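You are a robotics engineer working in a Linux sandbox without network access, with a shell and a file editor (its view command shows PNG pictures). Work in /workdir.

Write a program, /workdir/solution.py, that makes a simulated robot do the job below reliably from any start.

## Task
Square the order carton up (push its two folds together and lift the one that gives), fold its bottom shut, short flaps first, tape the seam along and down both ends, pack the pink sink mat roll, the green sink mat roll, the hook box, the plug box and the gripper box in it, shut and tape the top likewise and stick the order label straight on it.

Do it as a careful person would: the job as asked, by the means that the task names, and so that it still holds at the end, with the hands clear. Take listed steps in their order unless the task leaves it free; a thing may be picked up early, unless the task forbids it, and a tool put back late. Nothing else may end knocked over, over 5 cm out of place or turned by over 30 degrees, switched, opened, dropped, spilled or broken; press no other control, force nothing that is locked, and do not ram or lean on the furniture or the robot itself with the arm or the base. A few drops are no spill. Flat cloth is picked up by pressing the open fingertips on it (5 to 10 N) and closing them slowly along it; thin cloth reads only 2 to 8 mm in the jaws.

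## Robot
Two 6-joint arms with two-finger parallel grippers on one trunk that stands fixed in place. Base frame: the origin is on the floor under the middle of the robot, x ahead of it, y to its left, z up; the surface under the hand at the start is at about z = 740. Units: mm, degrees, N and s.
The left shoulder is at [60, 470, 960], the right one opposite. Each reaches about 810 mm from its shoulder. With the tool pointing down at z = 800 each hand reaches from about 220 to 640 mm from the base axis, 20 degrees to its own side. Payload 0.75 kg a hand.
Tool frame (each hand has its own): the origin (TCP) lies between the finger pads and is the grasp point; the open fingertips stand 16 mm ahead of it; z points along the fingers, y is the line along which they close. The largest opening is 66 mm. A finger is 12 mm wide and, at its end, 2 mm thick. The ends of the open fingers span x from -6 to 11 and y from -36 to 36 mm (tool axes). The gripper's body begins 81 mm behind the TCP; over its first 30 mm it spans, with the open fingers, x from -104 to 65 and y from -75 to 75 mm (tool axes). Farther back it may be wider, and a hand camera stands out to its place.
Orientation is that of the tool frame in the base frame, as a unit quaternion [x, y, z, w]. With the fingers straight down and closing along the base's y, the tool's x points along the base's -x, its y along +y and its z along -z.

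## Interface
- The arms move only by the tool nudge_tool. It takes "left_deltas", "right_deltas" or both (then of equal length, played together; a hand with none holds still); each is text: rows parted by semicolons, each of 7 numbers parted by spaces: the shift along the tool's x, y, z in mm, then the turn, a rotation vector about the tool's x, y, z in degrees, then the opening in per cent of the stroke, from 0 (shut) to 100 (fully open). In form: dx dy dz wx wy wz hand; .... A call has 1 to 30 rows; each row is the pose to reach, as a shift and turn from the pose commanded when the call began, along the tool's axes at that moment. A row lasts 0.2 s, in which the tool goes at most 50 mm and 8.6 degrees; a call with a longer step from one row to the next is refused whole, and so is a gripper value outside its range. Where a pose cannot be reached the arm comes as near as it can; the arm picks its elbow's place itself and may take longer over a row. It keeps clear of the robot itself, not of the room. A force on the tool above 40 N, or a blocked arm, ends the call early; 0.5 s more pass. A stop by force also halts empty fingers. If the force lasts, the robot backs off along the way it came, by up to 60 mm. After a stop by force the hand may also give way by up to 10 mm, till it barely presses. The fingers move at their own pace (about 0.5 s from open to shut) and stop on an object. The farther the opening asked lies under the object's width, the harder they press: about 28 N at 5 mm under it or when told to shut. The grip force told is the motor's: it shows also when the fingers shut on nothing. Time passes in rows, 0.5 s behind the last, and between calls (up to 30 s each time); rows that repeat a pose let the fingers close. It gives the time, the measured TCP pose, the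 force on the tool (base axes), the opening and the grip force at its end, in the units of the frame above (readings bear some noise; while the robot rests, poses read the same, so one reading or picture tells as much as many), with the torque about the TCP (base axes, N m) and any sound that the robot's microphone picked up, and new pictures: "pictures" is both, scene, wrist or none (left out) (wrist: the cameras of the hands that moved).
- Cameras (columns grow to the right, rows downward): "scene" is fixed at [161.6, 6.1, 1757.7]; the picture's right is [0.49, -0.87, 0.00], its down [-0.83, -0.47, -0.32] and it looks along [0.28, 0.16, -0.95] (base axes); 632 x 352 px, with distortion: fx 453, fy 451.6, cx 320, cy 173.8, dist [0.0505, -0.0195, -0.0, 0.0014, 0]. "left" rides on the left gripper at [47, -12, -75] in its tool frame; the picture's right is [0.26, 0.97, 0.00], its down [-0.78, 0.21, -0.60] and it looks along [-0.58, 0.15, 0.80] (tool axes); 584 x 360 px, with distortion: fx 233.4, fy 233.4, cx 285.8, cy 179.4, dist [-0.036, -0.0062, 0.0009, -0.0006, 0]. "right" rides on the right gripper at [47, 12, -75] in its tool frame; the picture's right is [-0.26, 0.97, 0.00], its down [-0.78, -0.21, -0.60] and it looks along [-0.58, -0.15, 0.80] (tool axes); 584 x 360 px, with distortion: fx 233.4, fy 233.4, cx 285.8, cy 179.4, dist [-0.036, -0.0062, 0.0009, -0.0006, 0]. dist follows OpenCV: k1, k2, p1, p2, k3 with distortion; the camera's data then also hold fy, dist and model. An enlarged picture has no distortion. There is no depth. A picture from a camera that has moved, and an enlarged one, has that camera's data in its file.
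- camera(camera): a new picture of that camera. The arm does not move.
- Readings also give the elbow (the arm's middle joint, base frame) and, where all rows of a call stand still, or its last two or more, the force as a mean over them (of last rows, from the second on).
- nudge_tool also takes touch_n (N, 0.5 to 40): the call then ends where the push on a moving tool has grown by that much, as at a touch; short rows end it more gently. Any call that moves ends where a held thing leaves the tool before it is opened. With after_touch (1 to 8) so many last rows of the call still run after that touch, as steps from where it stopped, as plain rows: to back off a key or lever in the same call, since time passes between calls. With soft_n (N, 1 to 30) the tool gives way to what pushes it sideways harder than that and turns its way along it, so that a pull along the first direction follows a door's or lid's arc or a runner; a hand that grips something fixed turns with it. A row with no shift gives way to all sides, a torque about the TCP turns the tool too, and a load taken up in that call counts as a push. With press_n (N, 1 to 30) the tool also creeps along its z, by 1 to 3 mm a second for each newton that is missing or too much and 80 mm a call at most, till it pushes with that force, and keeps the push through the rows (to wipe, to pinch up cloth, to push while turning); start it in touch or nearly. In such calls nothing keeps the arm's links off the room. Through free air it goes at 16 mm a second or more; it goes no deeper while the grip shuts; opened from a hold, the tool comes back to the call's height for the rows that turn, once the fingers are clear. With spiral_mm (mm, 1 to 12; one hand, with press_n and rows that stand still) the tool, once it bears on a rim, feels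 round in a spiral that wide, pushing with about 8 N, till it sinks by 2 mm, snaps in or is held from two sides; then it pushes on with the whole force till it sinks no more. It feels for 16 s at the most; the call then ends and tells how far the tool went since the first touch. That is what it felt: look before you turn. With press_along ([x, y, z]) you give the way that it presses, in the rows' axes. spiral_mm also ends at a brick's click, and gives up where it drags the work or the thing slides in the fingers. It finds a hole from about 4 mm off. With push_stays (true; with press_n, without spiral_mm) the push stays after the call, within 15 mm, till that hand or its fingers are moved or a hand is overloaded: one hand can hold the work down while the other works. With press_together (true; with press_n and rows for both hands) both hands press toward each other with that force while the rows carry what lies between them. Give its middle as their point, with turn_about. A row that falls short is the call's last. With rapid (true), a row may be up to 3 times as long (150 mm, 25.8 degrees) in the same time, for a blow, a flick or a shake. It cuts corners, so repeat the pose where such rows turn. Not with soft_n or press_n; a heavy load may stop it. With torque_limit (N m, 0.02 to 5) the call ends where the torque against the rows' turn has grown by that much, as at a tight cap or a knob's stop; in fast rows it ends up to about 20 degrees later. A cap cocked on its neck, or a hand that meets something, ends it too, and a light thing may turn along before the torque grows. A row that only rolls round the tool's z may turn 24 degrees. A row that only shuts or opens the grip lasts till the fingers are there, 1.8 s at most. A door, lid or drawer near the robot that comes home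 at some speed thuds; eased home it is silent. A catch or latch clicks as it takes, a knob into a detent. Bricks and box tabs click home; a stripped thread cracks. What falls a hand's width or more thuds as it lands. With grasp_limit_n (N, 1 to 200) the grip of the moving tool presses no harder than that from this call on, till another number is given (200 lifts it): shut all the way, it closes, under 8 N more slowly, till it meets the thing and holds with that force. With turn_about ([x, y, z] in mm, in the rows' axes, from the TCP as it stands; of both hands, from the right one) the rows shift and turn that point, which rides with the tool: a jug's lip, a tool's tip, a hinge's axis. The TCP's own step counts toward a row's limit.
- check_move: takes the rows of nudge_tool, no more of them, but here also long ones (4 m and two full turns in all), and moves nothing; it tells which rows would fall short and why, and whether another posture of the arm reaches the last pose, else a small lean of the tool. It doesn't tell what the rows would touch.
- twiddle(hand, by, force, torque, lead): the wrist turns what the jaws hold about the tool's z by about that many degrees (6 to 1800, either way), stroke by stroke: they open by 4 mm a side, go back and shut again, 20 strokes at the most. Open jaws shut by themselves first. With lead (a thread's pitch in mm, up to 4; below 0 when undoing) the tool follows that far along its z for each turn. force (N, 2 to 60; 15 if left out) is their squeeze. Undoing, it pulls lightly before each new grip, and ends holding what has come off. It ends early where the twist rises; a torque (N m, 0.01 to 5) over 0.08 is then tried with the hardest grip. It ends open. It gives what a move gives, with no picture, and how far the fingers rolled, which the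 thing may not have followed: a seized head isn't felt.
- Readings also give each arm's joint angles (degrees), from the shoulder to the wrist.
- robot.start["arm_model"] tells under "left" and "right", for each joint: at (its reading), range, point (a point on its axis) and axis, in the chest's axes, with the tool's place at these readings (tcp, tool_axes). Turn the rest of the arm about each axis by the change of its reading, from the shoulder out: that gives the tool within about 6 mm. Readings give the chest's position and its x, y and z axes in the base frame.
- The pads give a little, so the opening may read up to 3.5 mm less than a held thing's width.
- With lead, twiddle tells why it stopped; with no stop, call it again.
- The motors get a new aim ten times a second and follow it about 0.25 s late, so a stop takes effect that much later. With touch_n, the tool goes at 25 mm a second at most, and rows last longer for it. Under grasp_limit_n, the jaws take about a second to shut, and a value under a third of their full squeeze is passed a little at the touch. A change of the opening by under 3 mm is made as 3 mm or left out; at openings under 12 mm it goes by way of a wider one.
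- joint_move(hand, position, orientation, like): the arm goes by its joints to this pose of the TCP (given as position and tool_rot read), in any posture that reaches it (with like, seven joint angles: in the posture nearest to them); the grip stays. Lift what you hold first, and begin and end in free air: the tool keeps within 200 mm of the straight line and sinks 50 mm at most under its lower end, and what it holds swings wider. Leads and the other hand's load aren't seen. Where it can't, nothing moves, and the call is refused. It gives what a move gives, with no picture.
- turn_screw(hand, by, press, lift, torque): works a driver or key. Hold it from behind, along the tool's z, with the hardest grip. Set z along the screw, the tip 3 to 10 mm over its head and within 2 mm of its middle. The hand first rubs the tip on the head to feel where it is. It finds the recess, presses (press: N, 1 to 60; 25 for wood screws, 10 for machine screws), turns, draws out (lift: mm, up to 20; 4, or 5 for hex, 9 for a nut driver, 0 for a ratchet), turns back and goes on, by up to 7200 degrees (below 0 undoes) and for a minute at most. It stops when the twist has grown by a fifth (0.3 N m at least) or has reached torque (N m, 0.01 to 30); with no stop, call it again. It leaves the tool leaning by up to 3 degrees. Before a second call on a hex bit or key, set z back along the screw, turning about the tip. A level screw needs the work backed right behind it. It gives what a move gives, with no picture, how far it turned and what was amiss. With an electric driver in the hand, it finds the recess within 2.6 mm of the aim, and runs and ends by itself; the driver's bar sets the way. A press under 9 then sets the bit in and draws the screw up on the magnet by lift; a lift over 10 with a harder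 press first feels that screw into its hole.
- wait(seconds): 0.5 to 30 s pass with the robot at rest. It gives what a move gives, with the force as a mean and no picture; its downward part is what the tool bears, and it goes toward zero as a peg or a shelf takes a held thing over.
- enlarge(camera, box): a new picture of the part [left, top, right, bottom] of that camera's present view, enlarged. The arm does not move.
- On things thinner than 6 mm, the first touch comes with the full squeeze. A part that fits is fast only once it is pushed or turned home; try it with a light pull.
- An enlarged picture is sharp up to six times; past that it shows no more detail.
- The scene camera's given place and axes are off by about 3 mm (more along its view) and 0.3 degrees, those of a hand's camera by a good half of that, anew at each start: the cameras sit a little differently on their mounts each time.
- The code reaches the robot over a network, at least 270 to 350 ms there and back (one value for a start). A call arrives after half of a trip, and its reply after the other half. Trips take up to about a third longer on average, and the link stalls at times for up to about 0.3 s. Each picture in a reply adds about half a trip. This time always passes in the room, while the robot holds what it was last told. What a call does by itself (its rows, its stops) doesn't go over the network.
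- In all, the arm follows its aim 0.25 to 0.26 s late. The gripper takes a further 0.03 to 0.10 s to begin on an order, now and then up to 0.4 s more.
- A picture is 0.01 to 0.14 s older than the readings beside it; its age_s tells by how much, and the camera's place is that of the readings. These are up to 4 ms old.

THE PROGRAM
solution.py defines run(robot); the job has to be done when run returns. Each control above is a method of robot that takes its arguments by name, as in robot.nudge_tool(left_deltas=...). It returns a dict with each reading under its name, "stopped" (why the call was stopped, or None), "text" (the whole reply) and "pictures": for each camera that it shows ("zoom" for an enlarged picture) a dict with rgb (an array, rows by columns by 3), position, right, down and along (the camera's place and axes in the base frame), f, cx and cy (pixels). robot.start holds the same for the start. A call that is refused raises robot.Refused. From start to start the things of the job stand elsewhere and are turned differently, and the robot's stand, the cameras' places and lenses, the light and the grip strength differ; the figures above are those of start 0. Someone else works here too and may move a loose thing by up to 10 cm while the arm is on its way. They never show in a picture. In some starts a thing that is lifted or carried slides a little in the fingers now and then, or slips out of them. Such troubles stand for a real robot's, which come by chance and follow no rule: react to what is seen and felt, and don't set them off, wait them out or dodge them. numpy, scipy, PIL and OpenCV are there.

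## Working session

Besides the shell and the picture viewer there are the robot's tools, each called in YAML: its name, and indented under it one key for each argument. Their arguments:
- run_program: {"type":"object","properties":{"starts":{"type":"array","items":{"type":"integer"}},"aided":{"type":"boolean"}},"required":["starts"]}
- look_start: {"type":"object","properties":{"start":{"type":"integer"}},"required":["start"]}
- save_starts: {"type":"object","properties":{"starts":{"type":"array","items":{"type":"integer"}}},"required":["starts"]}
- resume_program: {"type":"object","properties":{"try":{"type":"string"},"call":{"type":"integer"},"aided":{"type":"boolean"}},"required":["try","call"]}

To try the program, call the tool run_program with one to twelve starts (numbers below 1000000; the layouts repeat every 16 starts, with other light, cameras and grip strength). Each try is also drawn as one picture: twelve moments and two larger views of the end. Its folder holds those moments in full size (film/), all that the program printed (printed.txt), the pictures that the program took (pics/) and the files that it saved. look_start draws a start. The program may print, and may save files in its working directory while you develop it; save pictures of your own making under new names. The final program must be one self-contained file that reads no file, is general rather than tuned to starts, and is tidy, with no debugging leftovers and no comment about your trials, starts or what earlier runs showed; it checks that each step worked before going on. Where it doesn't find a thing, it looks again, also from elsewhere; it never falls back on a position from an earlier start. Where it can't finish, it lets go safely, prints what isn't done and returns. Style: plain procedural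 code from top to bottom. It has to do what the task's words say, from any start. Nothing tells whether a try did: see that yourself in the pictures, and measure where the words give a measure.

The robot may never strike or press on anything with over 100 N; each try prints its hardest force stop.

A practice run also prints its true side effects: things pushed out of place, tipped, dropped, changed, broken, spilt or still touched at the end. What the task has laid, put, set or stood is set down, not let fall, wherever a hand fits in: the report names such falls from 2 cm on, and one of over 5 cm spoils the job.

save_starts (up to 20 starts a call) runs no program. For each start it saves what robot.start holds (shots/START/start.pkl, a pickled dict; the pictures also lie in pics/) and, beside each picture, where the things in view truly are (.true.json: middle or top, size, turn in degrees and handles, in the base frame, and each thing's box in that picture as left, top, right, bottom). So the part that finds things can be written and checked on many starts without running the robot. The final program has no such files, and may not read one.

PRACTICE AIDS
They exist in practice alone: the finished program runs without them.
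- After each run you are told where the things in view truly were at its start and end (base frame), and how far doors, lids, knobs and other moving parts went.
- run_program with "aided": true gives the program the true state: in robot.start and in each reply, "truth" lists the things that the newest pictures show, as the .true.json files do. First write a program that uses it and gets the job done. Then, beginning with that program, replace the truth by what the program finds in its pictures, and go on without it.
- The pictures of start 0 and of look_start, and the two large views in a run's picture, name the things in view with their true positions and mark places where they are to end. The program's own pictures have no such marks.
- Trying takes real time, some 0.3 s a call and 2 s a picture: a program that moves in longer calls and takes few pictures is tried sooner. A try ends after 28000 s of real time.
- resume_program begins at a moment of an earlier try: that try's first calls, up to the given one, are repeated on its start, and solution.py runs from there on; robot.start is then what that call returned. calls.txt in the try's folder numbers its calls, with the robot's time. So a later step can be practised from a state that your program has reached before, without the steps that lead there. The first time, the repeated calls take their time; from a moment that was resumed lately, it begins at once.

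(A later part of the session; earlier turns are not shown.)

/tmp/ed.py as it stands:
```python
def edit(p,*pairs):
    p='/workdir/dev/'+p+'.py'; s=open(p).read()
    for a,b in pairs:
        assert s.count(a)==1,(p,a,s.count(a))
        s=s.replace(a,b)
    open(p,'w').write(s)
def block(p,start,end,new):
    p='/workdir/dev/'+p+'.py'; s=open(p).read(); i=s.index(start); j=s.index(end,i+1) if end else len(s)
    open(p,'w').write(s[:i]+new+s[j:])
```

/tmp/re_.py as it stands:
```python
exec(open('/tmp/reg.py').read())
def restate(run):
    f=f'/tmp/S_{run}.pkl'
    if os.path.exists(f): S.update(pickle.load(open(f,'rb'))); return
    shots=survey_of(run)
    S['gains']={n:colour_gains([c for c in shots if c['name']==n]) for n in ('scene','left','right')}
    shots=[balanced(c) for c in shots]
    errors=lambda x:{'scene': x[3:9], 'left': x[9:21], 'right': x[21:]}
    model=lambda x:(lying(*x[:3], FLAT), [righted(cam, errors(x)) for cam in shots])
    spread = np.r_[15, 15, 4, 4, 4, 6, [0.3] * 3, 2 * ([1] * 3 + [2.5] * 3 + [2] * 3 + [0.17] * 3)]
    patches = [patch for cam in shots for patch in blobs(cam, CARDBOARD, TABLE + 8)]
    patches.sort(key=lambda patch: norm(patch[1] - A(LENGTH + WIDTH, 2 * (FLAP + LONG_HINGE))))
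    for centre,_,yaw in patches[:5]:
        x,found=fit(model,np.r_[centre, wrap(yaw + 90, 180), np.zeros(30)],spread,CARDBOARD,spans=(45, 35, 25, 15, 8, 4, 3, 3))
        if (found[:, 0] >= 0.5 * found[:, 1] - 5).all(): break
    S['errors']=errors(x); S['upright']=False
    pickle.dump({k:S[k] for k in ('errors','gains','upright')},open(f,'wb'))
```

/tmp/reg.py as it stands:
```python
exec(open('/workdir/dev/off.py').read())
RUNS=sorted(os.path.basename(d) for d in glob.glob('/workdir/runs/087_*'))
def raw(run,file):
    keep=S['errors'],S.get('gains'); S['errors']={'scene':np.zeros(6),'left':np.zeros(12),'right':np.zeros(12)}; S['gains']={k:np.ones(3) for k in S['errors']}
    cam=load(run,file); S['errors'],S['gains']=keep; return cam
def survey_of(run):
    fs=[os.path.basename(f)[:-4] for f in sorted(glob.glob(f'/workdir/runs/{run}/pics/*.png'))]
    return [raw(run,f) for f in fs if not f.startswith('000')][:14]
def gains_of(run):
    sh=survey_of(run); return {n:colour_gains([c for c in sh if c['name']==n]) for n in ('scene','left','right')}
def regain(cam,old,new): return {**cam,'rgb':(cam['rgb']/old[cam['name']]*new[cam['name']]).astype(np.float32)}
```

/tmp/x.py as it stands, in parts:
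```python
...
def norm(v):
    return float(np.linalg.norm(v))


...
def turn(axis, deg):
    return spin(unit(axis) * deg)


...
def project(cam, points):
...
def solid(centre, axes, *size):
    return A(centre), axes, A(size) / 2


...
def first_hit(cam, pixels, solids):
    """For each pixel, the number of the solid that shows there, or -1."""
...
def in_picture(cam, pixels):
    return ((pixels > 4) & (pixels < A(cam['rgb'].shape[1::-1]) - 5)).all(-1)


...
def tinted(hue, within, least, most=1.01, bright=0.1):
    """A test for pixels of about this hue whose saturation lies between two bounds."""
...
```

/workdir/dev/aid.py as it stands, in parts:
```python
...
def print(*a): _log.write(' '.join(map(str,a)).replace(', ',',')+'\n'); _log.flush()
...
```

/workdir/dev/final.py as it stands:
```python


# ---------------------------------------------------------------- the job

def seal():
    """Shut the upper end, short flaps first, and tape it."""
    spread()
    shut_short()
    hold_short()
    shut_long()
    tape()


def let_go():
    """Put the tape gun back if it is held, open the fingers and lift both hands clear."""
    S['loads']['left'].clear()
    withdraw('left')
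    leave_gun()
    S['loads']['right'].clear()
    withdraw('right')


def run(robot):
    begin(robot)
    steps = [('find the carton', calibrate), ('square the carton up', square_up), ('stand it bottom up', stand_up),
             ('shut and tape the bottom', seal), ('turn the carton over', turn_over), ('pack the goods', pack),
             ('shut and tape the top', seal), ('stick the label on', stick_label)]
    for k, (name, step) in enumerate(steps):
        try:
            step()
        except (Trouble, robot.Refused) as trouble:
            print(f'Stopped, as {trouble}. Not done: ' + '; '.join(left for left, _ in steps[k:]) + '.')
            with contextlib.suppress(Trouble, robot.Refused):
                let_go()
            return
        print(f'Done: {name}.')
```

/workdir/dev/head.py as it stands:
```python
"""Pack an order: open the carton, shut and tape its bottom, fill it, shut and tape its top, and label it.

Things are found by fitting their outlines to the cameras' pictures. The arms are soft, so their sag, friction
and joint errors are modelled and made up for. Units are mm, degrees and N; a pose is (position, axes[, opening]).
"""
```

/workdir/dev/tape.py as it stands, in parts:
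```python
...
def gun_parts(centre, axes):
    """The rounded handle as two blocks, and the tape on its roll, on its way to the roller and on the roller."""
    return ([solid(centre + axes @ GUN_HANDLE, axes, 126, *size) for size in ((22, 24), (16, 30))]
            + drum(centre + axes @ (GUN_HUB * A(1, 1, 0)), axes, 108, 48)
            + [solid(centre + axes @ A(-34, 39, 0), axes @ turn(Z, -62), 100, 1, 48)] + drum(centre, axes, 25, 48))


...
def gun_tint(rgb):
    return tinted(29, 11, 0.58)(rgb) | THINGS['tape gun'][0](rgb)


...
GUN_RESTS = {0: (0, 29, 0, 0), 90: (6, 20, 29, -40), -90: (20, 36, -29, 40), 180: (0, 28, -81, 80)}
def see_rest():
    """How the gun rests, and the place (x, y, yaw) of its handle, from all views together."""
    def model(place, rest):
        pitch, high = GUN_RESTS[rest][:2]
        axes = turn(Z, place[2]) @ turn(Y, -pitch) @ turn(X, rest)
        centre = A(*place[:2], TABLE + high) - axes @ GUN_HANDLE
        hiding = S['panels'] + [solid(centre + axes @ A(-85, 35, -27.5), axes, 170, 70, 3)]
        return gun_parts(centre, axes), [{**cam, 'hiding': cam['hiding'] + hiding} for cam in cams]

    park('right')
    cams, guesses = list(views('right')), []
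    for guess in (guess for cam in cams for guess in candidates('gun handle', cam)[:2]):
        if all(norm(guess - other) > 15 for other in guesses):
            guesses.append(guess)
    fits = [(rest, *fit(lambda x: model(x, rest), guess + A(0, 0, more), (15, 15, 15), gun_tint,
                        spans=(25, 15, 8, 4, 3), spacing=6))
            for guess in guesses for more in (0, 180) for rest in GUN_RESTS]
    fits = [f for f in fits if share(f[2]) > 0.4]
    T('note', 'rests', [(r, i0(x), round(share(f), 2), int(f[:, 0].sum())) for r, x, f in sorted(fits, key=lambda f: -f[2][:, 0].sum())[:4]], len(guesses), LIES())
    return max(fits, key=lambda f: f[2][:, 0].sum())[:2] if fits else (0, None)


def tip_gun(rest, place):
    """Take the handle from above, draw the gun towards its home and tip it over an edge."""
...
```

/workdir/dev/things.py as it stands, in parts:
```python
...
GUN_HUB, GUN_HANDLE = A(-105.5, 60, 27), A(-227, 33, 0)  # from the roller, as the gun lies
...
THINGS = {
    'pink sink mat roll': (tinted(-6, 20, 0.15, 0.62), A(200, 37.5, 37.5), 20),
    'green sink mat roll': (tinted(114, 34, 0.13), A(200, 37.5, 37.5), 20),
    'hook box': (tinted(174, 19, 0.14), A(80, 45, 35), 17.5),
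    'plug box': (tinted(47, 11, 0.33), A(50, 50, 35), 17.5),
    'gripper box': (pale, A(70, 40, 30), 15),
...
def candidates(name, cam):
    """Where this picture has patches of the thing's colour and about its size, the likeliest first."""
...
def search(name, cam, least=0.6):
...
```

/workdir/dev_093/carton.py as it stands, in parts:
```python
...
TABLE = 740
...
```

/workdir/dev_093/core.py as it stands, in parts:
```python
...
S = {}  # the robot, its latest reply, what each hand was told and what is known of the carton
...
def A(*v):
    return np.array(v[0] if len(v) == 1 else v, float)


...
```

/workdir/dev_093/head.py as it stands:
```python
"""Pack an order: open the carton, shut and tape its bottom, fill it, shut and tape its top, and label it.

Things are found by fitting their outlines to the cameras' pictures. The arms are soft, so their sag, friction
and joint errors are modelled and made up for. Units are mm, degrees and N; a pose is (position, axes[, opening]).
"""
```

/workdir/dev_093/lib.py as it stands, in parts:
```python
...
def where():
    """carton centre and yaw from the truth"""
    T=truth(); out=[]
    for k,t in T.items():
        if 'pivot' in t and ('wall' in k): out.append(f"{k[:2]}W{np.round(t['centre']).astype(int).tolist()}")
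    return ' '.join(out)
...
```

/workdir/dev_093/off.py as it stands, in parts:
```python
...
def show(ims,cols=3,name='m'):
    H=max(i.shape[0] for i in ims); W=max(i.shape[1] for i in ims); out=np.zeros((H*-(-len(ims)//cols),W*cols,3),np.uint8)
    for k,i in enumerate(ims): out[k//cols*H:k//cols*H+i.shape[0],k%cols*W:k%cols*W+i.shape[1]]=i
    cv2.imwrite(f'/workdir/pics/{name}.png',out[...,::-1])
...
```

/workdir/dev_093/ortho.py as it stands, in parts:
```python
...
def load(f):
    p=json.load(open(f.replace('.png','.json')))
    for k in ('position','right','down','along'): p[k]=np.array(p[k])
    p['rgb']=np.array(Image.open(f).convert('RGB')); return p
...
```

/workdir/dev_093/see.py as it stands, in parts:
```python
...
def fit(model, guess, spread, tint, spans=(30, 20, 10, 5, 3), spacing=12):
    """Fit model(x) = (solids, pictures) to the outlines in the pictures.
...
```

```bash
cd /workdir; python3 mk.py >/dev/null; for k in 0 1 2 3 4 5 6 7 8 9 10 11; do echo "== $k"; grep -E "DROPPED|rests|STAGED|DRIFT|TROUBLE|ALL DONE|STOP|^handle|^gun t" $(find runs/094_start$k -name log.txt) | sed -E 's/note rests \[(\([^)]*\))(,\([^)]*\))?.*\] [0-9]+ \(/R \1\2 (/; s/\|\|.*//; s/ u\[0,0,0\]//; s/.true.,//' | cut -c1-150; done
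```

```text
== 0
gun t=119 |l p[235,454,1115] m[0,0,0] F[-1,0,0] w66 |r p[404,-422,757] m[-1,0,-1] u[0,0,0] F[2,0,2] w20 
DROPPED 0 (([372,-458,872],[465,-449,853],89,[736,969]))
STOP stopped in row 2 (right hand): the force on the tool passed its limit at 52 N (the readings are from after the stop); the commanded pose is now t
R (0,[362,-449,-9],np.float64(0.49) (([361,-449,769],[456,-445,769],0,[740,798]))
gun t=248 |l p[236,453,1117] m[1,-1,2] F[-1,0,0] w66 |r p[393,-454,758] m[2,-1,0] u[0,0,0] F[3,-1,0] w21 
DRIFT [-1,-3,1] (([374,-420,769],[468,-403,769],0,[740,798]))
gun t=274 |l p[236,453,1117] m[1,-1,2] F[0,0,-1] w66 |r p[405,-420,757] m[1,-2,-1] u[0,0,0] F[0,-2,6] w20 
DROPPED 0 (([366,-469,873],[458,-455,853],90,[736,970]))
R (90,[356,-433,183],np.float64(0.42) (([352,-431,769],[445,-409,769],0,[740,798]))
handle t=371 |r p[367,-432,764] m[1,0,-1] F[-1,-1,4] w22 
STAGED
note rests [] 10 (([364,-429,775],[406,-344,777],16,[721,833]))
DRIFT [86,-88,-65] (([364,-429,775],[406,-344,777],16,[721,833]))
gun t=510 |l p[236,452,1117] m[1,-1,2] F[0,0,0] w66 |r p[382,-395,757] m[2,-3,-1] u[0,0,0] F[0,0,8] w22 
DRIFT [3,-4,-1] (([369,-420,769],[462,-403,769],0,[740,798]))
ALL DONE
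== 1
gun t=122 |l p[247,443,1113] m[0,0,0] F[1,-1,0] w66 |r p[397,-381,756] m[-2,1,-2] u[0,0,0] F[2,-1,3] w20 
DROPPED 0 (([353,-447,872],[445,-432,853],91,[736,969]))
STOP stopped in row 4 (right hand): the force on the tool passed its limit at 55 N (the readings are from after the stop); the commanded pose is now t
STOP stopped in row 5 (right hand): the force on the tool passed its limit at 59 N (the readings are from after the stop); the commanded pose is now t
R (0,[440,-398,13],np.float64(0.51) (None)
gun t=258 |l p[248,440,1113] m[1,-3,0] F[0,1,0] w66 |r p[468,-389,757] m[-1,1,-1] u[0,0,0] F[6,0,0] w20 
DRIFT [-2,-2,2] (([361,-372,769],[456,-368,769],0,[740,798]))
gun t=286 |l p[248,440,1113] m[1,-3,0] F[0,1,0] w66 |r p[400,-378,758] m[1,1,0] u[0,0,0] F[-1,0,3] w22 
DROPPED 0 (([350,-451,874],[440,-431,854],91,[736,972]))
R (90,[377,-431,7],np.float64(0.65) (([368,-431,758],[458,-419,786],90,[706,865]))
handle t=386 |r p[367,-432,764] m[-1,0,-1] F[-1,-2,5] w34 
STAGED
R (180,[330,-381,-8],np.float64(0.47) (([321,-380,761],[412,-408,767],176,[727,808]))
handle t=480 |r p[322,-379,775] m[2,0,2] F[1,-1,6] w22 
R (-90,[324,-443,-4],np.float64(0.71) (([315,-443,772],[409,-449,789],90,[676,903]))
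handle t=576 |r p[313,-443,782] m[-1,0,1] F[0,2,4] w34 
R (0,[363,-406,-35],np.float64(0.47) (([356,-401,769],[442,-439,769],0,[740,798]))
DRIFT [13,87,29] (([356,-401,769],[442,-439,769],0,[740,798]))
gun t=675 |l p[248,440,1113] m[1,-3,0] F[0,0,0] w66 |r p[392,-421,758] m[4,1,0] u[0,0,0] F[-1,-1,5] w22 
DRIFT [1,-2,360] (([359,-376,769],[454,-369,769],0,[740,798]))
ALL DONE
== 2
gun t=118 |l p[247,449,1115] m[0,0,0] F[0,0,0] w66 |r p[408,-379,758] m[0,0,0] u[0,0,0] F[0,-1,2] w20 
DROPPED 0 (([362,-405,873],[454,-391,853],90,[736,970]))
R (0,[401,-299,-24],np.float64(0.52) (None)
gun t=246 |l p[246,449,1116] m[0,0,0] F[0,0,0] w66 |r p[429,-310,758] m[0,1,0] u[0,0,0] F[0,0,6] w20 
DRIFT [3,-5,-1] (([364,-380,769],[456,-357,769],0,[740,798]))
gun t=274 |l p[246,449,1116] m[0,0,0] F[2,0,0] w66 |r p[406,-375,757] m[2,2,-1] u[0,0,0] F[4,2,2] w20 
DROPPED 0 (([357,-409,874],[449,-397,854],90,[736,971]))
R (0,[341,-375,176],np.float64(0.46) (([329,-375,769],[423,-363,769],0,[740,798]))
R (0,[340,-374,176],np.float64(0.44) (([329,-375,769],[423,-363,769],0,[740,798]))
DRIFT [33,7,9] (([329,-375,769],[423,-363,769],0,[740,798]))
gun t=447 |l p[246,449,1116] m[0,0,0] F[0,0,1] w66 |r p[368,-377,758] m[-1,-1,0] u[0,0,0] F[0,0,3] w22 
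DRIFT [-1,-6,358] (([368,-382,769],[459,-356,769],0,[740,798]))
ALL DONE
== 3
gun t=121 |l p[245,449,1114] m[0,0,0] F[0,0,-1] w66 |r p[405,-377,758] m[-1,1,0] u[0,0,0] F[1,-1,3] w22 
DROPPED 3 (([443,-327,983],[493,-315,903],85,[735,1070]))
R (-90,[696,-261,196],np.float64(0.7) (None)
handle t=249 |r p[623,-284,917] m[-82,-26,136] F[4,1,1] w0 
R (-90,[696,-261,197],np.float64(0.69) (None)
handle t=342 |r p[621,-287,915] m[-85,-29,134] F[4,1,2] w0 
R (-90,[696,-261,197],np.float64(0.71) (None)
handle t=433 |r p[618,-286,919] m[-87,-27,138] F[-6,-2,0] w0 
R (-90,[696,-261,197],np.float64(0.68) (None)
handle t=525 |r p[620,-288,915] m[-85,-30,134] F[3,2,0] w0 
TROUBLE the tape gun was not found
== 4
gun t=122 |l p[239,450,1115] m[0,0,0] F[0,0,0] w66 |r p[404,-379,758] m[0,-1,0] u[0,0,0] F[-4,-2,1] w22 
DROPPED 0 (([363,-404,877],[455,-391,855],92,[736,975]))
STOP stopped in row 4 (right hand): the force on the tool passed its limit at 58 N (the readings are from after the stop); the commanded pose is now t
STOP stopped in row 5 (right hand): the force on the tool passed its limit at 40 N (the readings are from after the stop); the commanded pose is now t
R (180,[373,-433,11],np.float64(0.42) (([363,-441,761],[458,-438,767],176,[727,808]))
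handle t=249 |r p[362,-435,772] m[-1,0,-1] F[2,1,1] w22 
R (-90,[340,-461,10],np.float64(0.64) (([334,-465,772],[426,-450,789],90,[676,903]))
handle t=346 |r p[331,-462,781] m[1,1,0] F[0,0,2] w34 
R (-90,[502,-460,151],np.float64(0.44) (([375,-409,769],[465,-438,769],0,[740,798]))
handle t=441 |r p[518,-467,810] m[8,-1,29] F[0,0,2] w66 
R (-90,[492,-484,153],np.float64(0.53) (([376,-413,769],[467,-442,769],0,[740,798]))
STOP stopped in row 3 (right hand): the force on the tool passed its limit at 40 N (the readings are from after the stop); the commanded pose is now t
handle t=529 |r p[511,-487,812] m[-1,1,-1] F[2,0,0] w0 
gun t=554 |l p[238,450,1116] m[0,0,1] F[1,0,0] w66 |r p[423,-420,757] m[0,0,-1] u[0,0,0] F[0,0,3] w22 
DRIFT [-5,4,3] (([368,-380,769],[461,-361,769],0,[740,798]))
gun t=582 |l p[238,449,1115] m[0,0,1] F[0,0,0] w66 |r p[404,-378,758] m[-2,-1,0] u[0,0,0] F[-2,-1,2] w22 
DROPPED 0 (([364,-415,874],[456,-404,854],91,[736,971]))
R (-90,[477,-352,163],np.float64(0.47) (([340,-326,769],[434,-338,769],0,[740,798]))
R (0,[349,-326,-18],np.float64(0.51) (([340,-326,769],[434,-338,769],0,[740,798]))
DRIFT [21,-7,-338] (([340,-326,769],[434,-338,769],0,[740,798]))
gun t=755 |l p[238,449,1115] m[0,-1,1] F[0,0,0] w66 |r p[375,-336,758] m[-1,0,0] u[0,0,0] F[-1,0,3] w22 
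DRIFT [-4,-1,0] (([369,-382,769],[461,-359,769],0,[740,798]))
ALL DONE
== 5
gun t=121 |l p[245,460,1115] m[0,0,0] F[0,0,1] w66 |r p[440,-412,759] m[0,0,1] u[0,0,0] F[1,0,4] w22 
DROPPED 0 (([387,-442,874],[479,-430,853],90,[736,971]))
STOP stopped in row 2 (right hand): the force on the tool passed its limit at 67 N (the readings are from after the stop); the commanded pose is now t
R (0,[479,-432,34],np.float64(0.52) (None)
gun t=254 |l p[246,459,1116] m[1,-1,1] F[-1,0,-1] w66 |r p[502,-416,757] m[-2,-2,-1] u[0,0,0] F[-4,-1,1] w20 
DRIFT [0,-3,0] (None)
gun t=284 |l p[246,459,1116] m[1,-1,1] F[0,1,0] w66 |r p[440,-410,757] m[-1,-1,-1] u[0,0,0] F[-2,-1,5] w20 
DROPPED 0 (([391,-451,875],[482,-433,854],90,[736,972]))
R (0,[452,-396,-3],np.float64(0.61) (None)
R (0,[452,-396,-3],np.float64(0.62) (None)
DRIFT [-44,-6,6] (None)
gun t=459 |l p[246,459,1116] m[1,-1,1] F[1,1,0] w66 |r p[481,-400,757] m[-1,-3,-1] u[0,0,0] F[-5,-1,2] w20 
DRIFT [2,-4,-361] (None)
ALL DONE
== 6
gun t=122 |l p[250,446,1113] m[0,0,0] F[1,0,0] w66 |r p[400,-382,757] m[-2,0,-1] u[0,0,0] F[-2,-2,1] w22 
DROPPED 1 (([371,-407,904],[457,-387,869],90,[735,1003]))
STOP stopped in row 2 (right hand): the force on the tool passed its limit at 57 N (the readings are from after the stop); the commanded pose is now t
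R (90,[447,-396,13],np.float64(0.78) (None)
handle t=249 |r p[438,-400,765] m[1,-2,0] F[1,1,4] w34 
R (0,[374,-419,9],np.float64(0.56) (([370,-418,769],[459,-385,769],0,[740,798]))
gun t=349 |l p[251,445,1113] m[1,-1,0] F[1,0,0] w66 |r p[409,-411,759] m[4,3,1] u[0,0,0] F[-4,-1,4] w22 
DRIFT [3,-1,360] (([363,-385,769],[455,-361,769],0,[740,798]))
gun t=375 |l p[251,445,1113] m[1,-1,0] F[0,-1,1] w66 |r p[399,-384,758] m[1,0,0] u[0,0,0] F[0,0,3] w22 
DROPPED 0 (([356,-413,875],[447,-395,854],91,[736,973]))
R (90,[404,-401,11],np.float64(0.74) (([400,-401,758],[489,-382,786],90,[706,865]))
handle t=474 |r p[394,-401,764] m[0,2,-1] F[-2,0,2] w34 
STAGED
R (180,[370,-412,-1],np.float64(0.62) (([367,-411,768],[460,-428,769],180,[739,799]))
handle t=566 |r p[361,-413,772] m[1,-1,-1] F[-1,-1,3] w22 
R (-90,[332,-469,10],np.float64(0.72) (([330,-469,772],[422,-452,789],90,[676,903]))
handle t=661 |r p[322,-470,781] m[0,1,0] F[1,1,6] w34 
R (0,[376,-416,-29],np.float64(0.66) (([373,-409,769],[464,-438,769],0,[740,798]))
DRIFT [-7,99,32] (([373,-409,769],[464,-438,769],0,[740,798]))
gun t=761 |l p[251,445,1113] m[1,-1,0] F[0,0,0] w66 |r p[403,-429,757] m[1,0,-1] u[0,0,0] F[0,0,0] w22 
DRIFT [-3,2,1] (([368,-383,769],[461,-361,769],0,[740,798]))
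ALL DONE
== 7
gun t=120 |l p[244,451,1114] m[0,0,0] F[0,0,0] w66 |r p[410,-382,758] m[0,-7,0] u[0,0,0] F[-1,-4,9] w20 
DROPPED 2 (([392,-400,947],[466,-383,890],73,[731,1049]))
R (-90,[635,-285,181],np.float64(0.69) (None)
handle t=247 |r p[625,-289,920] m[-20,-4,139] F[3,1,1] w0 
R (-90,[635,-285,181],np.float64(0.7) (None)
handle t=337 |r p[625,-292,921] m[-19,-7,140] F[-7,-2,-1] w0 
R (-90,[635,-285,181],np.float64(0.66) (None)
handle t=424 |r p[626,-290,916] m[-19,-6,135] F[2,1,0] w0 
R (-90,[635,-285,181],np.float64(0.68) (None)
handle t=514 |r p[624,-291,912] m[-20,-6,131] F[12,2,0] w0 
TROUBLE the tape gun was not found
== 8
gun t=124 |l p[247,442,1114] m[0,0,0] F[1,-1,0] w66 |r p[396,-388,758] m[0,-2,0] u[0,0,0] F[-1,-1,3] w22 
DROPPED 1 (([367,-400,903],[454,-382,869],90,[736,1002]))
R (0,[476,-412,39],np.float64(0.53) (None)
gun t=258 |l p[247,442,1115] m[0,0,0] F[0,0,0] w66 |r p[496,-394,756] m[-1,0,-2] u[0,0,0] F[3,1,0] w22 
DRIFT [-2,-4,-360] (([366,-383,769],[457,-357,769],0,[740,798]))
gun t=288 |l p[247,442,1115] m[0,0,0] F[0,0,0] w66 |r p[393,-386,757] m[0,-1,-1] u[0,0,0] F[0,0,0] w22 
DROPPED 0 (([359,-403,874],[451,-391,854],92,[736,972]))
R (180,[355,-455,203],np.float64(0.4) (([370,-452,761],[462,-428,767],176,[727,808]))
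R (180,[368,-449,23],np.float64(0.41) (([370,-452,761],[462,-428,767],176,[727,808]))
handle t=462 |r p[359,-453,773] m[0,0,0] F[2,0,5] w22 
R (-90,[327,-447,1],np.float64(0.73) (([326,-444,772],[420,-441,789],90,[676,903]))
handle t=559 |r p[316,-445,781] m[-1,3,0] F[2,-2,8] w34 
R (0,[371,-418,-29],np.float64(0.45) (([371,-409,769],[461,-439,769],0,[740,798]))
DRIFT [-13,99,34] (([371,-409,769],[461,-439,769],0,[740,798]))
gun t=660 |l p[247,442,1115] m[0,0,0] F[0,0,0] w66 |r p[398,-429,757] m[4,0,-1] u[0,0,0] F[-3,-1,1] w22 
DRIFT [-4,-1,-358] (([362,-381,769],[454,-358,769],0,[740,798]))
ALL DONE
== 9
gun t=118 |l p[242,460,1118] m[0,0,0] F[0,0,0] w66 |r p[402,-379,758] m[1,-1,0] u[0,0,0] F[-5,-2,6] w20 
DROPPED 0 (([361,-405,872],[453,-393,853],91,[736,969]))
DRIFT [-3,1,369] (([367,-365,769],[462,-356,769],0,[740,798]))
gun t=177 |l p[242,460,1119] m[0,0,0] F[0,0,0] w66 |r p[400,-368,758] m[-1,-2,0] u[0,0,0] F[-2,-3,11] w20 
DROPPED 0 (([358,-432,871],[451,-421,852],90,[736,967]))
R (0,[348,-468,19],np.float64(0.4) (([349,-473,769],[431,-425,769],0,[740,798]))
R (180,[350,-467,201],np.float64(0.51) (([349,-473,769],[431,-425,769],0,[740,798]))
handle t=341 |r p[358,-464,772] m[-2,0,-1] F[-1,-1,4] w22 
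STOP out of reach
STOP out of reach
STOP out of reach
R (-90,[327,-360,97],np.float64(0.74) (([335,-370,772],[324,-277,789],90,[676,903]))
handle t=436 |r p[327,-372,780] m[-2,-2,-1] F[3,-1,4] w34 
R (180,[402,-398,202],np.float64(0.43) (None)
handle t=529 |r p[411,-395,772] m[-1,-1,-1] F[2,-1,3] w22 
STOP out of reach
STOP out of reach
STOP out of reach
R (180,[343,-360,225],np.float64(0.56) (([344,-367,769],[397,-289,769],0,[740,798]))
handle t=621 |r p[351,-353,774] m[1,0,1] F[-2,-1,2] w22 
STOP out of reach
STOP out of reach
STOP out of reach
DRIFT [131,-120,-87] (None)
gun t=657 |l p[242,460,1119] m[0,0,0] F[1,0,0] w66 |r p[390,-313,758] m[3,0,0] u[0,0,0] F[-5,-3,4] w20 
DRIFT [2,-3,-1] (([368,-384,769],[460,-359,769],0,[740,798]))
ALL DONE
== 10
gun t=123 |l p[248,442,1112] m[-1,0,0] F[0,0,0] w66 |r p[440,-400,757] m[1,0,-1] u[0,0,0] F[2,0,0] w21 
DROPPED 0 (([385,-489,877],[477,-473,855],90,[736,974]))
R (0,[428,-471,17],np.float64(0.44) (None)
gun t=256 |l p[247,442,1112] m[-1,0,0] F[0,1,-1] w66 |r p[459,-462,758] m[3,2,0] u[0,0,0] F[-6,-1,2] w22 
DRIFT [1,-1,1] (None)
gun t=286 |l p[247,442,1112] m[-1,0,0] F[0,0,0] w66 |r p[438,-400,758] m[2,-1,0] u[0,0,0] F[0,-2,4] w22 
DROPPED 0 (([376,-489,875],[468,-476,854],91,[736,973]))
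R (0,[346,-458,-10],np.float64(0.44) (([338,-454,769],[433,-454,769],0,[740,798]))
R (0,[346,-458,171],np.float64(0.42) (([338,-454,769],[433,-454,769],0,[740,798]))
DRIFT [64,56,355] (([338,-454,769],[433,-454,769],0,[740,798]))
gun t=463 |l p[247,442,1112] m[-1,0,0] F[1,-1,1] w66 |r p[370,-463,758] m[-2,1,0] u[0,0,0] F[2,-2,6] w22 
DRIFT [-6,0,360] (None)
ALL DONE
== 11
gun t=120 |l p[252,455,1115] m[0,0,0] F[1,-1,0] w66 |r p[481,-395,758] m[0,-2,0] u[0,0,0] F[-2,-1,4] w20 
DROPPED 1 (([446,-418,900],[534,-403,867],89,[735,999]))
STOP stopped in row 2 (right hand): the force on the tool passed its limit at 48 N (the readings are from after the stop); the commanded pose is now t
R (0,[505,-360,8],np.float64(0.57) (None)
gun t=253 |l p[253,456,1117] m[1,1,3] F[1,0,0] w66 |r p[537,-357,758] m[1,-2,0] u[0,0,0] F[-11,-3,8] w20 
DRIFT [1,-5,-360] (None)
gun t=281 |l p[253,456,1117] m[1,1,3] F[1,0,0] w66 |r p[480,-394,758] m[0,-3,0] u[0,0,0] F[-2,-2,5] w20 
DROPPED 0 (([437,-421,872],[529,-406,853],91,[736,969]))
R (180,[423,-440,3],np.float64(0.46) (([414,-444,761],[509,-453,767],176,[727,808]))
R (180,[423,-440,3],np.float64(0.45) (None)
handle t=442 |r p[412,-440,772] m[-1,0,-1] F[0,0,2] w22 
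R (-90,[402,-485,12],np.float64(0.74) (([398,-489,772],[489,-467,789],90,[676,903]))
handle t=538 |r p[388,-488,780] m[-4,-1,-1] F[1,1,3] w34 
R (0,[457,-431,-26],np.float64(0.62) (None)
DRIFT [-10,98,30] (None)
gun t=640 |l p[253,456,1117] m[1,1,3] F[0,0,0] w66 |r p[485,-444,758] m[0,0,0] u[0,0,0] F[-4,-1,4] w20 
DRIFT [1,-3,361] (None)
ALL DONE
```

```bash
cd /workdir
cat > /tmp/t5.py <<'P'
exec(open('/tmp/re_.py').read())
import sys
D=[]
for k in map(int,sys.argv[1:]):
    run=f'094_start{k}'; restate(run)
    fs=[os.path.basename(f)[:-4] for f in sorted(glob.glob(f'/workdir/runs/{run}/pics/*.png'))]
    L=[l for l in open(glob.glob(f'/workdir/runs/{run}/**/log.txt',recursive=True)[0]) if l.startswith('note rests')]
    sets=[]
    for i,f in enumerate(fs):
        if f.endswith('zoom') and len(fs)>i+5 and all(x.endswith('right') for x in fs[i+1:i+6]) and i>14:
            n=[int(x[:3]) for x in fs[i:i+6]]
            if n[5]-n[0]<=19: sets.append(fs[i:i+6])
    print(k,len(sets),len(L))
    for s,l in zip(sets,L):
        tr=eval(l[l.index("('true'"):])[1]
        D.append((k,s,tr))
    pickle.dump(D,open(f'/tmp/D_{sys.argv[1]}.pkl','wb'))
P
python3 /tmp/t5.py 0 1 2 3 4 5 & python3 /tmp/t5.py 6 7 8 9 10 11; wait
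```

```text
6 6 6
7 6 4
8 5 5
9 5 5
10 3 3
11 5 5
0 3 3
1 5 5
2 3 3
3 6 4
4 6 6
5 3 3
```

```bash
cd /workdir && cat > /tmp/t6.py <<'P'
exec(open('/tmp/re_.py').read())
D=pickle.load(open('/tmp/D_0.pkl','rb'))+pickle.load(open('/tmp/D_6.pkl','rb'))
ims=[]
for i in (1,9,23,38):
    k,s,tr=D[i]; restate(f'094_start{k}'); print(k,s,tr)
    for f in (s[0],s[2],s[3],s[5]):
        cam=load(f'094_start{k}',f); im=u8(cam)['rgb'].copy()
        a,b=gun_tint(cam['rgb']),tinted(29,13,0.45)(cam['rgb'])
        for m,c in ((b,(0,0,255)),(a,(0,255,0))): cv2.drawContours(im,cv2.findContours(m.astype(np.uint8),cv2.RETR_LIST,cv2.CHAIN_APPROX_NONE)[0],-1,c,1)
        ims.append(cv2.resize(im,None,fx=.8,fy=.8,interpolation=cv2.INTER_AREA))
show(ims,4)
P
python3 /tmp/t6.py
```

```text
0 ['164_zoom', '167_right', '171_right', '174_right', '177_right', '181_right'] ([352, -431, 769], [445, -409, 769], 0, [740, 798])
2 ['162_zoom', '166_right', '169_right', '172_right', '175_right', '179_right'] ([329, -375, 769], [423, -363, 769], 0, [740, 798])
5 ['190_zoom', '193_right', '196_right', '199_right', '203_right', '206_right'] None
8 ['258_zoom', '262_right', '265_right', '268_right', '271_right', '274_right'] ([371, -409, 769], [461, -439, 769], 0, [740, 798])
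```

View /workdir/pics/m.png

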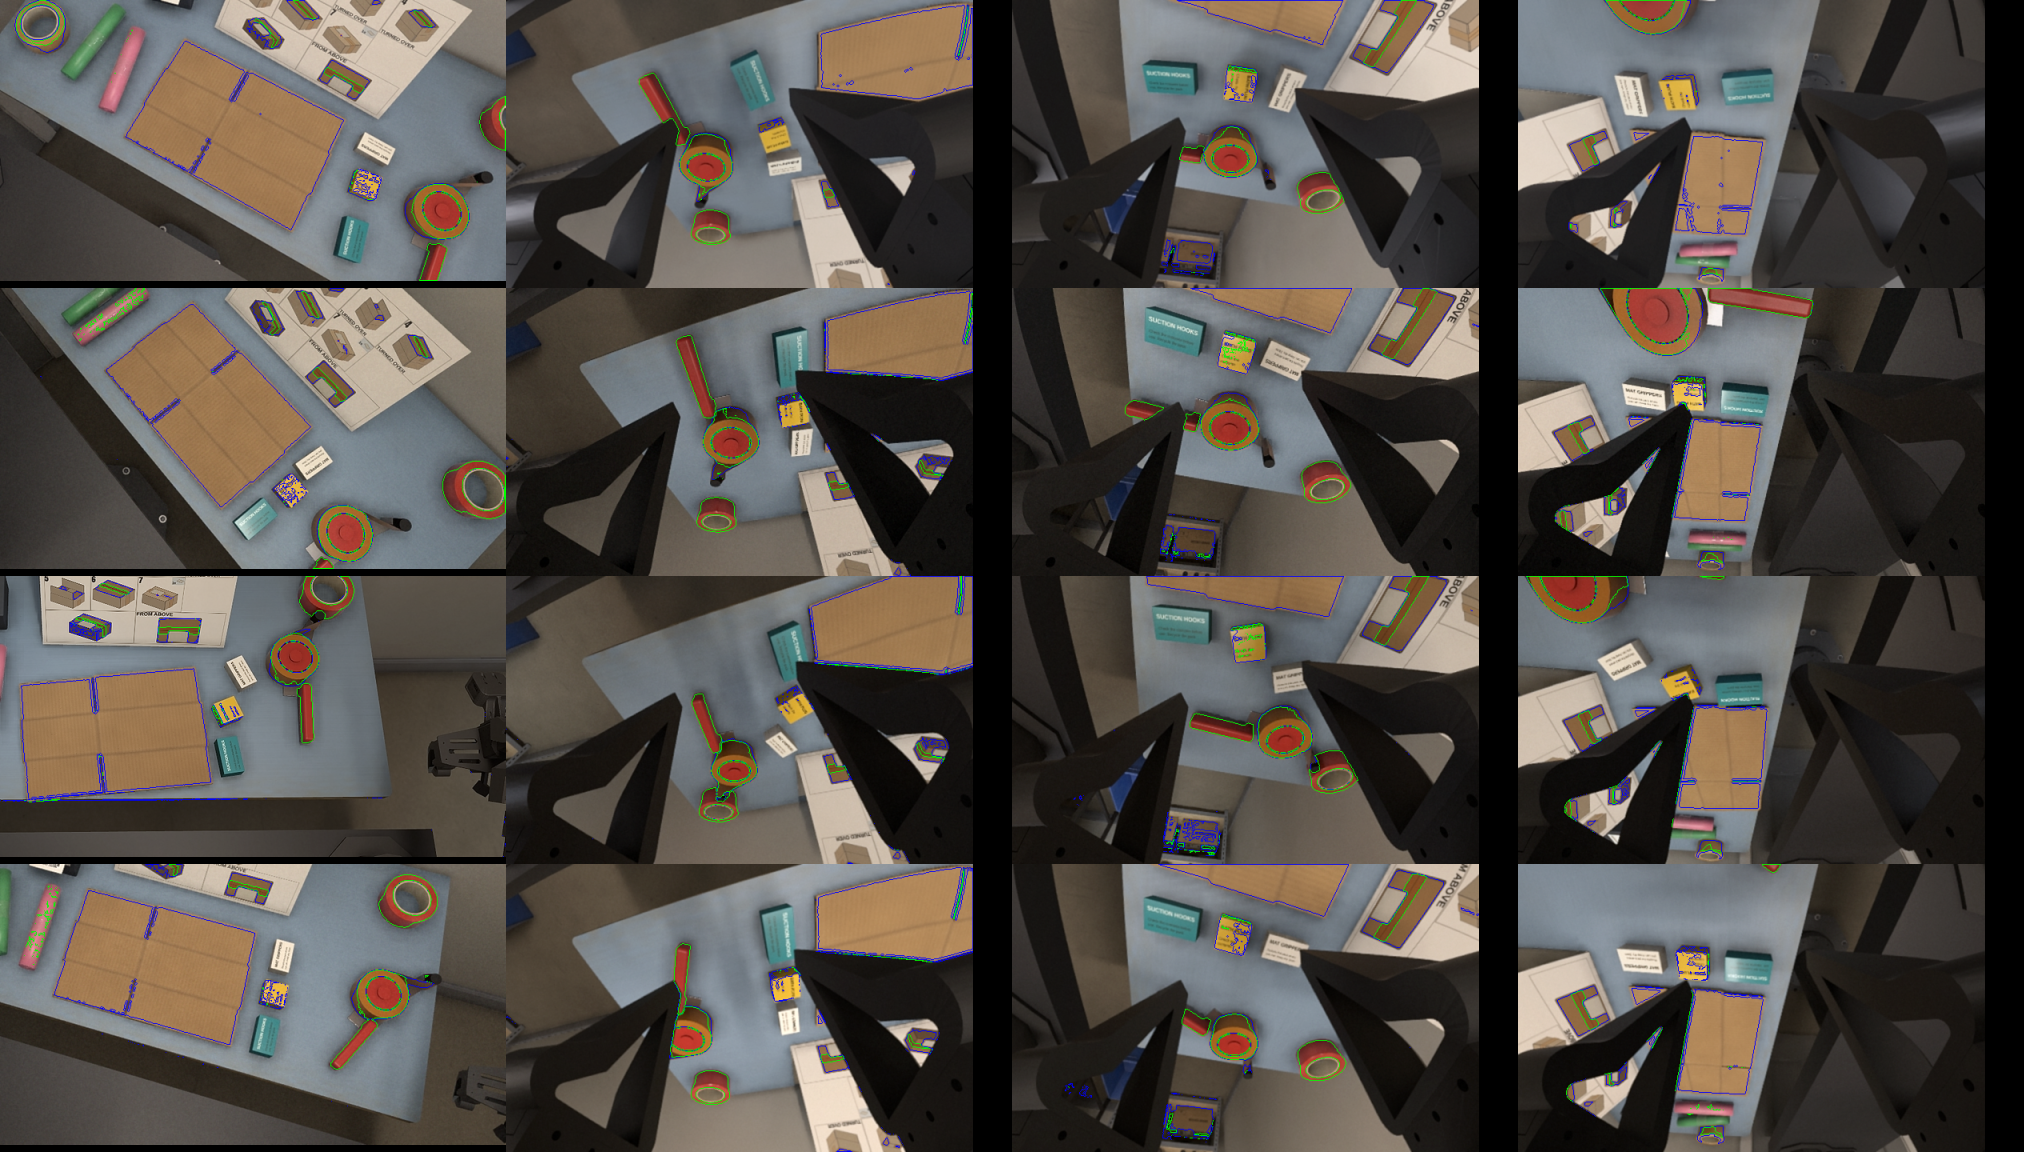

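```bash
cd /workdir && python3 - <<'P'
exec(open('/tmp/ed.py').read())
block('tape','def see_rest():','def tip_gun(','''def resting(place, rest):
    """The gun's coloured parts and its side plate, with the middle of its handle at this place (x, y, yaw)."""
    pitch, high = GUN_RESTS[rest][:2]
    axes = turn(Z, place[2]) @ turn(Y, -pitch) @ turn(X, rest)
    centre = A(*place[:2], TABLE + high) - axes @ GUN_HANDLE
    return gun_parts(centre, axes), [solid(centre + axes @ A(-85, 35, -27.5), axes, 170, 70, 3)]


def see_rest(cams):
    """How the gun rests and where its handle is, by the shape that covers its colours best in all these pictures."""
    def model(place, rest):
        parts, plate = resting(place, rest)
        return parts, [{**cam, 'hiding': cam['hiding'] + S['panels'] + plate} for cam in cams]

    def cover(rest, place):
        """The area where its handle and roll would show: in their colour, less that in others."""
        parts, seen = model(place, rest)
        total = 0
        for cam, (pixels, areas) in zip(seen, grids):
            hit = first_hit(cam, pixels, parts[:8] + cam['hiding'])
            total += areas[(0 <= hit) & (hit < 8)].sum()
        return total

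    grids, spots = [], np.mgrid[200:800:5, -620:-120:5, TABLE + 40:TABLE + 41].reshape(3, -1).T
    for cam in cams:
        pixels = project(cam, spots)
        pixels = pixels[in_picture(cam, pixels)].astype(int)
        grids.append((pixels, np.where(gun_tint(cam['rgb'])[pixels[:, 1], pixels[:, 0]], 1, -1)))
    handles = [fit(lambda x: (resting(x, 0)[0][:2], cams), guess, (15, 15, 15), THINGS['gun handle'][0], spacing=6)
               for cam in cams for guess in candidates('gun handle', cam)[:2]]
    guesses = []
    for place, found in sorted(handles, key=lambda f: -f[1][:, 0].sum()):
        if all(norm(place[:2] - other[:2]) > 20 for other in guesses):
            guesses.append(place)
    fits = [(rest, fit(lambda x: model(x, rest), guess + A(0, 0, more), (15, 15, 10), gun_tint, spacing=8)[0])
            for guess in guesses[:2] for more in (0, 180) for rest in GUN_RESTS]
    T('note', 'rests', sorted([(int(cover(*f)), f[0], i0(f[1])) for f in fits])[:-5:-1], LIES())
    return max(fits, key=lambda f: cover(*f), default=(0, None))


''')
P
cat > /tmp/t7.py <<'P'
exec(open('/tmp/re_.py').read())
import sys
D=pickle.load(open(f'/tmp/D_{sys.argv[1]}.pkl','rb'))
def i0(v): return np.round(v).astype(int).tolist()
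def LIES(): return ''
def SEEN(*a): pass
def f1(v): pass
def T(*a,**k):
    if a[1]=='rests': print('   ',str(a[2][:3]).replace(' ',''),end=' ')
for k,s,tr in D:
    restate(f'094_start{k}'); S['panels']=[]
    cams=[load(f'094_start{k}',f) for f in s]; t=time.time()
    see_rest(cams); t=time.time()-t
    fl=''.join('F' if search('tape gun',{**c,'name':'right'}) is not None else '.' for c in cams)
    print(k,round(t),fl,tr and (tr[0],tr[2]),flush=True)
P
python3 /tmp/t7.py 0 > /tmp/o0.txt & python3 /tmp/t7.py 6 > /tmp/o6.txt; wait; cat /tmp/o0.txt /tmp/o6.txt
```

```text
    [(1461,0,[362,-449,-9]),(658,-90,[365,-449,-3]),(442,-90,[469,-436,196])] 0 14 F.FFF. ([361, -449, 769], 0)
    [(409,90,[735,-453,13]),(226,-90,[685,-476,262]),(148,180,[717,-439,21])] 0 14 F.FFF. ([352, -431, 769], 0)
    [(413,90,[740,-450,-1]),(344,-90,[732,-443,4]),(221,-90,[685,-478,264])] 0 14 FFF..F ([364, -429, 775], 16)
    [(2636,0,[441,-397,13]),(1520,-90,[441,-392,18]),(1003,90,[445,-402,24])] 1 15 FFFFFF None
    [(1413,90,[377,-431,7]),(964,-90,[376,-431,3]),(382,-90,[742,-442,-3])] 1 14 ...... ([368, -431, 758], 90)
    [(486,180,[331,-380,-8]),(368,90,[734,-446,23]),(263,180,[723,-445,22])] 1 14 ...... ([321, -380, 761], 176)
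    [(465,90,[744,-450,4]),(331,180,[736,-440,10]),(282,-90,[734,-436,14])] 1 14 F..... ([315, -443, 772], 90)
    [(1506,0,[363,-406,-35]),(1194,-90,[360,-397,-19]),(464,90,[744,-451,3])] 1 14 F.FFF. ([356, -401, 769], 0)
    [(2418,0,[401,-299,-24]),(1345,-90,[404,-298,-20]),(1004,90,[405,-303,-23])] 2 13 FFFFFF None
    [(1742,0,[340,-375,-3]),(1119,90,[336,-371,13]),(852,-90,[341,-376,2])] 2 14 FFFF.F ([329, -375, 769], 0)
    [(1729,0,[340,-375,-3]),(1084,90,[336,-367,11]),(856,-90,[341,-375,2])] 2 14 FFFF.F ([329, -375, 769], 0)
    [(842,-90,[696,-261,197]),(373,90,[686,-269,192]),(359,-90,[741,-440,-3])] 3 14 ...... None
    [(390,90,[747,-447,-5]),(356,-90,[743,-441,-5]),(303,90,[697,-451,19])] 3 14 ...... None
    [(843,-90,[696,-261,197]),(380,90,[688,-267,193]),(374,-90,[735,-441,-1])] 3 14 ...... None
    [(882,-90,[696,-261,197]),(398,90,[687,-267,194]),(377,-90,[739,-440,-2])] 3 13 ...... None
    [(327,90,[738,-440,22]),(217,-90,[731,-435,14]),(191,180,[732,-435,22])] 4 12 ...... ([363, -441, 761], 176)
    [(307,180,[688,-450,201]),(273,90,[440,-443,197]),(267,-90,[462,-425,194])] 4 12 ...F.. ([334, -465, 772], 90)
    [(1656,0,[382,-410,-29]),(1084,-90,[379,-405,-17]),(348,90,[739,-441,21])] 4 12 F.FFF. ([375, -409, 769], 0)
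    [(1675,0,[384,-414,-28]),(1094,-90,[380,-407,-15]),(330,90,[735,-441,24])] 4 12 F.FFF. ([376, -413, 769], 0)
    [(2116,0,[350,-326,-18]),(767,-90,[346,-330,-17]),(666,90,[348,-330,-16])] 4 13 FFFF.F ([340, -326, 769], 0)
    [(2146,0,[349,-326,-18]),(798,-90,[347,-330,-17]),(700,90,[348,-330,-16])] 4 13 FFFF.F ([340, -326, 769], 0)
    [(2739,0,[479,-432,34]),(1873,-90,[479,-425,44]),(1321,90,[475,-440,51])] 5 13 FFFFF. None
    [(2466,0,[453,-395,-3]),(734,-90,[455,-396,-3]),(357,90,[460,-399,-3])] 5 13 FFFFFF None
    [(2549,0,[453,-396,-3]),(750,-90,[454,-397,-3]),(417,90,[458,-399,-3])] 5 13 FFFFFF None
    [(2449,90,[447,-396,13]),(1801,-90,[444,-393,12]),(1016,180,[706,-440,174])] 6 15 ...... None
    [(2301,0,[374,-419,9]),(1185,-90,[374,-418,15]),(328,90,[373,-423,15])] 6 15 F.FFFF ([370, -418, 769], 0)
    [(1935,90,[404,-401,11]),(1280,-90,[401,-401,11]),(1084,180,[676,-444,184])] 6 14 ...... ([400, -401, 758], 90)
    [(492,180,[370,-412,-1]),(346,90,[724,-452,12]),(203,180,[722,-443,15])] 6 15 ...... ([367, -411, 768], 180)
    [(301,90,[735,-446,15]),(184,90,[437,-447,191]),(171,180,[721,-442,14])] 6 14 ...... ([330, -469, 772], 90)
    [(1671,0,[376,-416,-29]),(1220,-90,[371,-407,-17]),(336,-90,[739,-447,-5])] 6 14 F.FFF. ([373, -409, 769], 0)
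    [(447,90,[737,-440,26]),(304,180,[726,-438,25]),(296,-90,[732,-432,20])] 7 14 ...... None
    [(445,90,[732,-444,29]),(302,180,[727,-439,23]),(180,-90,[696,-473,261])] 7 14 ...... None
    [(407,90,[736,-440,27]),(329,180,[729,-438,22]),(222,-90,[727,-432,24])] 7 14 ...... None
    [(426,90,[736,-440,28]),(326,180,[728,-439,23]),(198,-90,[696,-473,262])] 7 14 ...... None
    [(2522,0,[475,-412,39]),(1792,-90,[478,-402,49]),(1021,90,[487,-405,53])] 8 15 FFFFFF None
    [(370,180,[368,-449,23]),(227,90,[687,-458,17]),(173,180,[698,-455,23])] 8 15 ...... ([370, -452, 761], 176)
    [(386,180,[369,-449,23]),(345,-90,[736,-448,-5]),(225,180,[714,-447,12])] 8 14 ...... ([370, -452, 761], 176)
    [(293,90,[699,-457,13]),(287,-90,[747,-450,-16]),(266,90,[752,-451,-17])] 8 15 ...... ([326, -444, 772], 90)
    [(1357,0,[370,-418,-29]),(935,-90,[367,-414,-17]),(485,90,[382,-420,-13])] 8 15 F.FFF. ([371, -409, 769], 0)
    [(1591,0,[348,-467,19]),(1229,-90,[345,-465,29]),(740,90,[343,-470,33])] 9 13 F.FFF. ([349, -473, 769], 0)
    [(396,-90,[448,-444,174]),(350,-90,[729,-442,1]),(303,90,[723,-442,-4])] 9 12 F.F... ([349, -473, 769], 0)
    [(1033,-90,[327,-361,97]),(798,90,[326,-353,97]),(409,90,[739,-450,-1])] 9 12 ...... ([335, -370, 772], 90)
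    [(2363,0,[403,-397,22]),(1419,-90,[403,-392,28]),(1336,90,[402,-407,39])] 9 12 FFFFF. None
    [(1418,0,[343,-359,45]),(1122,-90,[340,-358,52]),(722,90,[344,-359,50])] 9 13 FFFF.F ([344, -367, 769], 0)
    [(1928,0,[428,-471,17]),(664,90,[434,-476,33]),(658,-90,[429,-469,18])] 10 13 F..FF. None
    [(1326,0,[346,-458,-10]),(732,-90,[348,-457,-2]),(627,90,[343,-453,5])] 10 13 F.FFF. ([338, -454, 769], 0)
    [(1301,0,[346,-458,-10]),(648,-90,[348,-458,-3]),(641,90,[343,-453,6])] 10 13 F.FFF. ([338, -454, 769], 0)
    [(2409,0,[505,-360,8]),(1814,-90,[507,-356,17]),(1311,90,[507,-364,17])] 11 13 FFFFFF None
    [(348,180,[768,-447,25]),(348,180,[422,-440,3]),(335,-90,[773,-437,21])] 11 12 ...... ([414, -444, 761], 176)
    [(383,180,[769,-448,21]),(350,180,[422,-440,3]),(350,-90,[774,-438,19])] 11 13 ...... None
    [(731,180,[725,-462,208]),(338,180,[771,-444,22]),(312,-90,[774,-437,19])] 11 13 ...F.. ([398, -489, 772], 90)
    [(1758,0,[457,-431,-26]),(1258,-90,[452,-425,-14]),(1092,180,[725,-456,201])] 11 12 F.FFF. None
```

```bash
cd /workdir && python3 - <<'P'
exec(open('/tmp/ed.py').read())
edit('tape',("pixels[:, 0]], 1, -1)))","pixels[:, 0]], 1, -3)))"),
("""    handles = [fit(lambda x: (resting(x, 0)[0][:2], cams), guess, (15, 15, 15), THINGS['gun handle'][0], spacing=6)
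               for cam in cams for guess in candidates('gun handle', cam)[:2]]
    guesses = []
    for place, found in sorted(handles, key=lambda f: -f[1][:, 0].sum()):
        if all(norm(place[:2] - other[:2]) > 20 for other in guesses):
            guesses.append(place)
""","""    guesses = []
    for guess in (guess for cam in cams for guess in candidates('gun handle', cam)[:3]):
        if all(norm(guess - other) > 12 for other in guesses):
            guesses.append(guess)
"""),("for guess in guesses[:2] for more","for guess in guesses for more"),
("(15, 15, 10), gun_tint, spacing=8)","(15, 15, 15), gun_tint, spacing=8)"))
s=open('/tmp/t7.py').read()
s=s.replace("for k,s,tr in D:","FL=[l.split()[3] for l in open(f'/tmp/o{sys.argv[1]}.txt')]\nfor (k,s,tr),fl in zip(D,FL):\n    if fl.count('F')>2: continue").replace("    fl=''.join","    #").replace("str(a[2][:3])","str([x for i,x in enumerate(a[2]) if all(x[1]!=y[1] or norm(A(x[2])-y[2])>15 for y in a[2][:i])][:3])")
open('/tmp/t8.py','w').write(s)
edit('tape',("[:-5:-1], LIES()","[:-15:-1], LIES()"))
P
python3 /tmp/t8.py 0 > /tmp/p0.txt & python3 /tmp/t8.py 6 > /tmp/p6.txt; wait; cat /tmp/p0.txt /tmp/p6.txt
```

```text
Still running in the background as job /tmp/bash_jobs.1000/935f935151be (pid 22519).
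```

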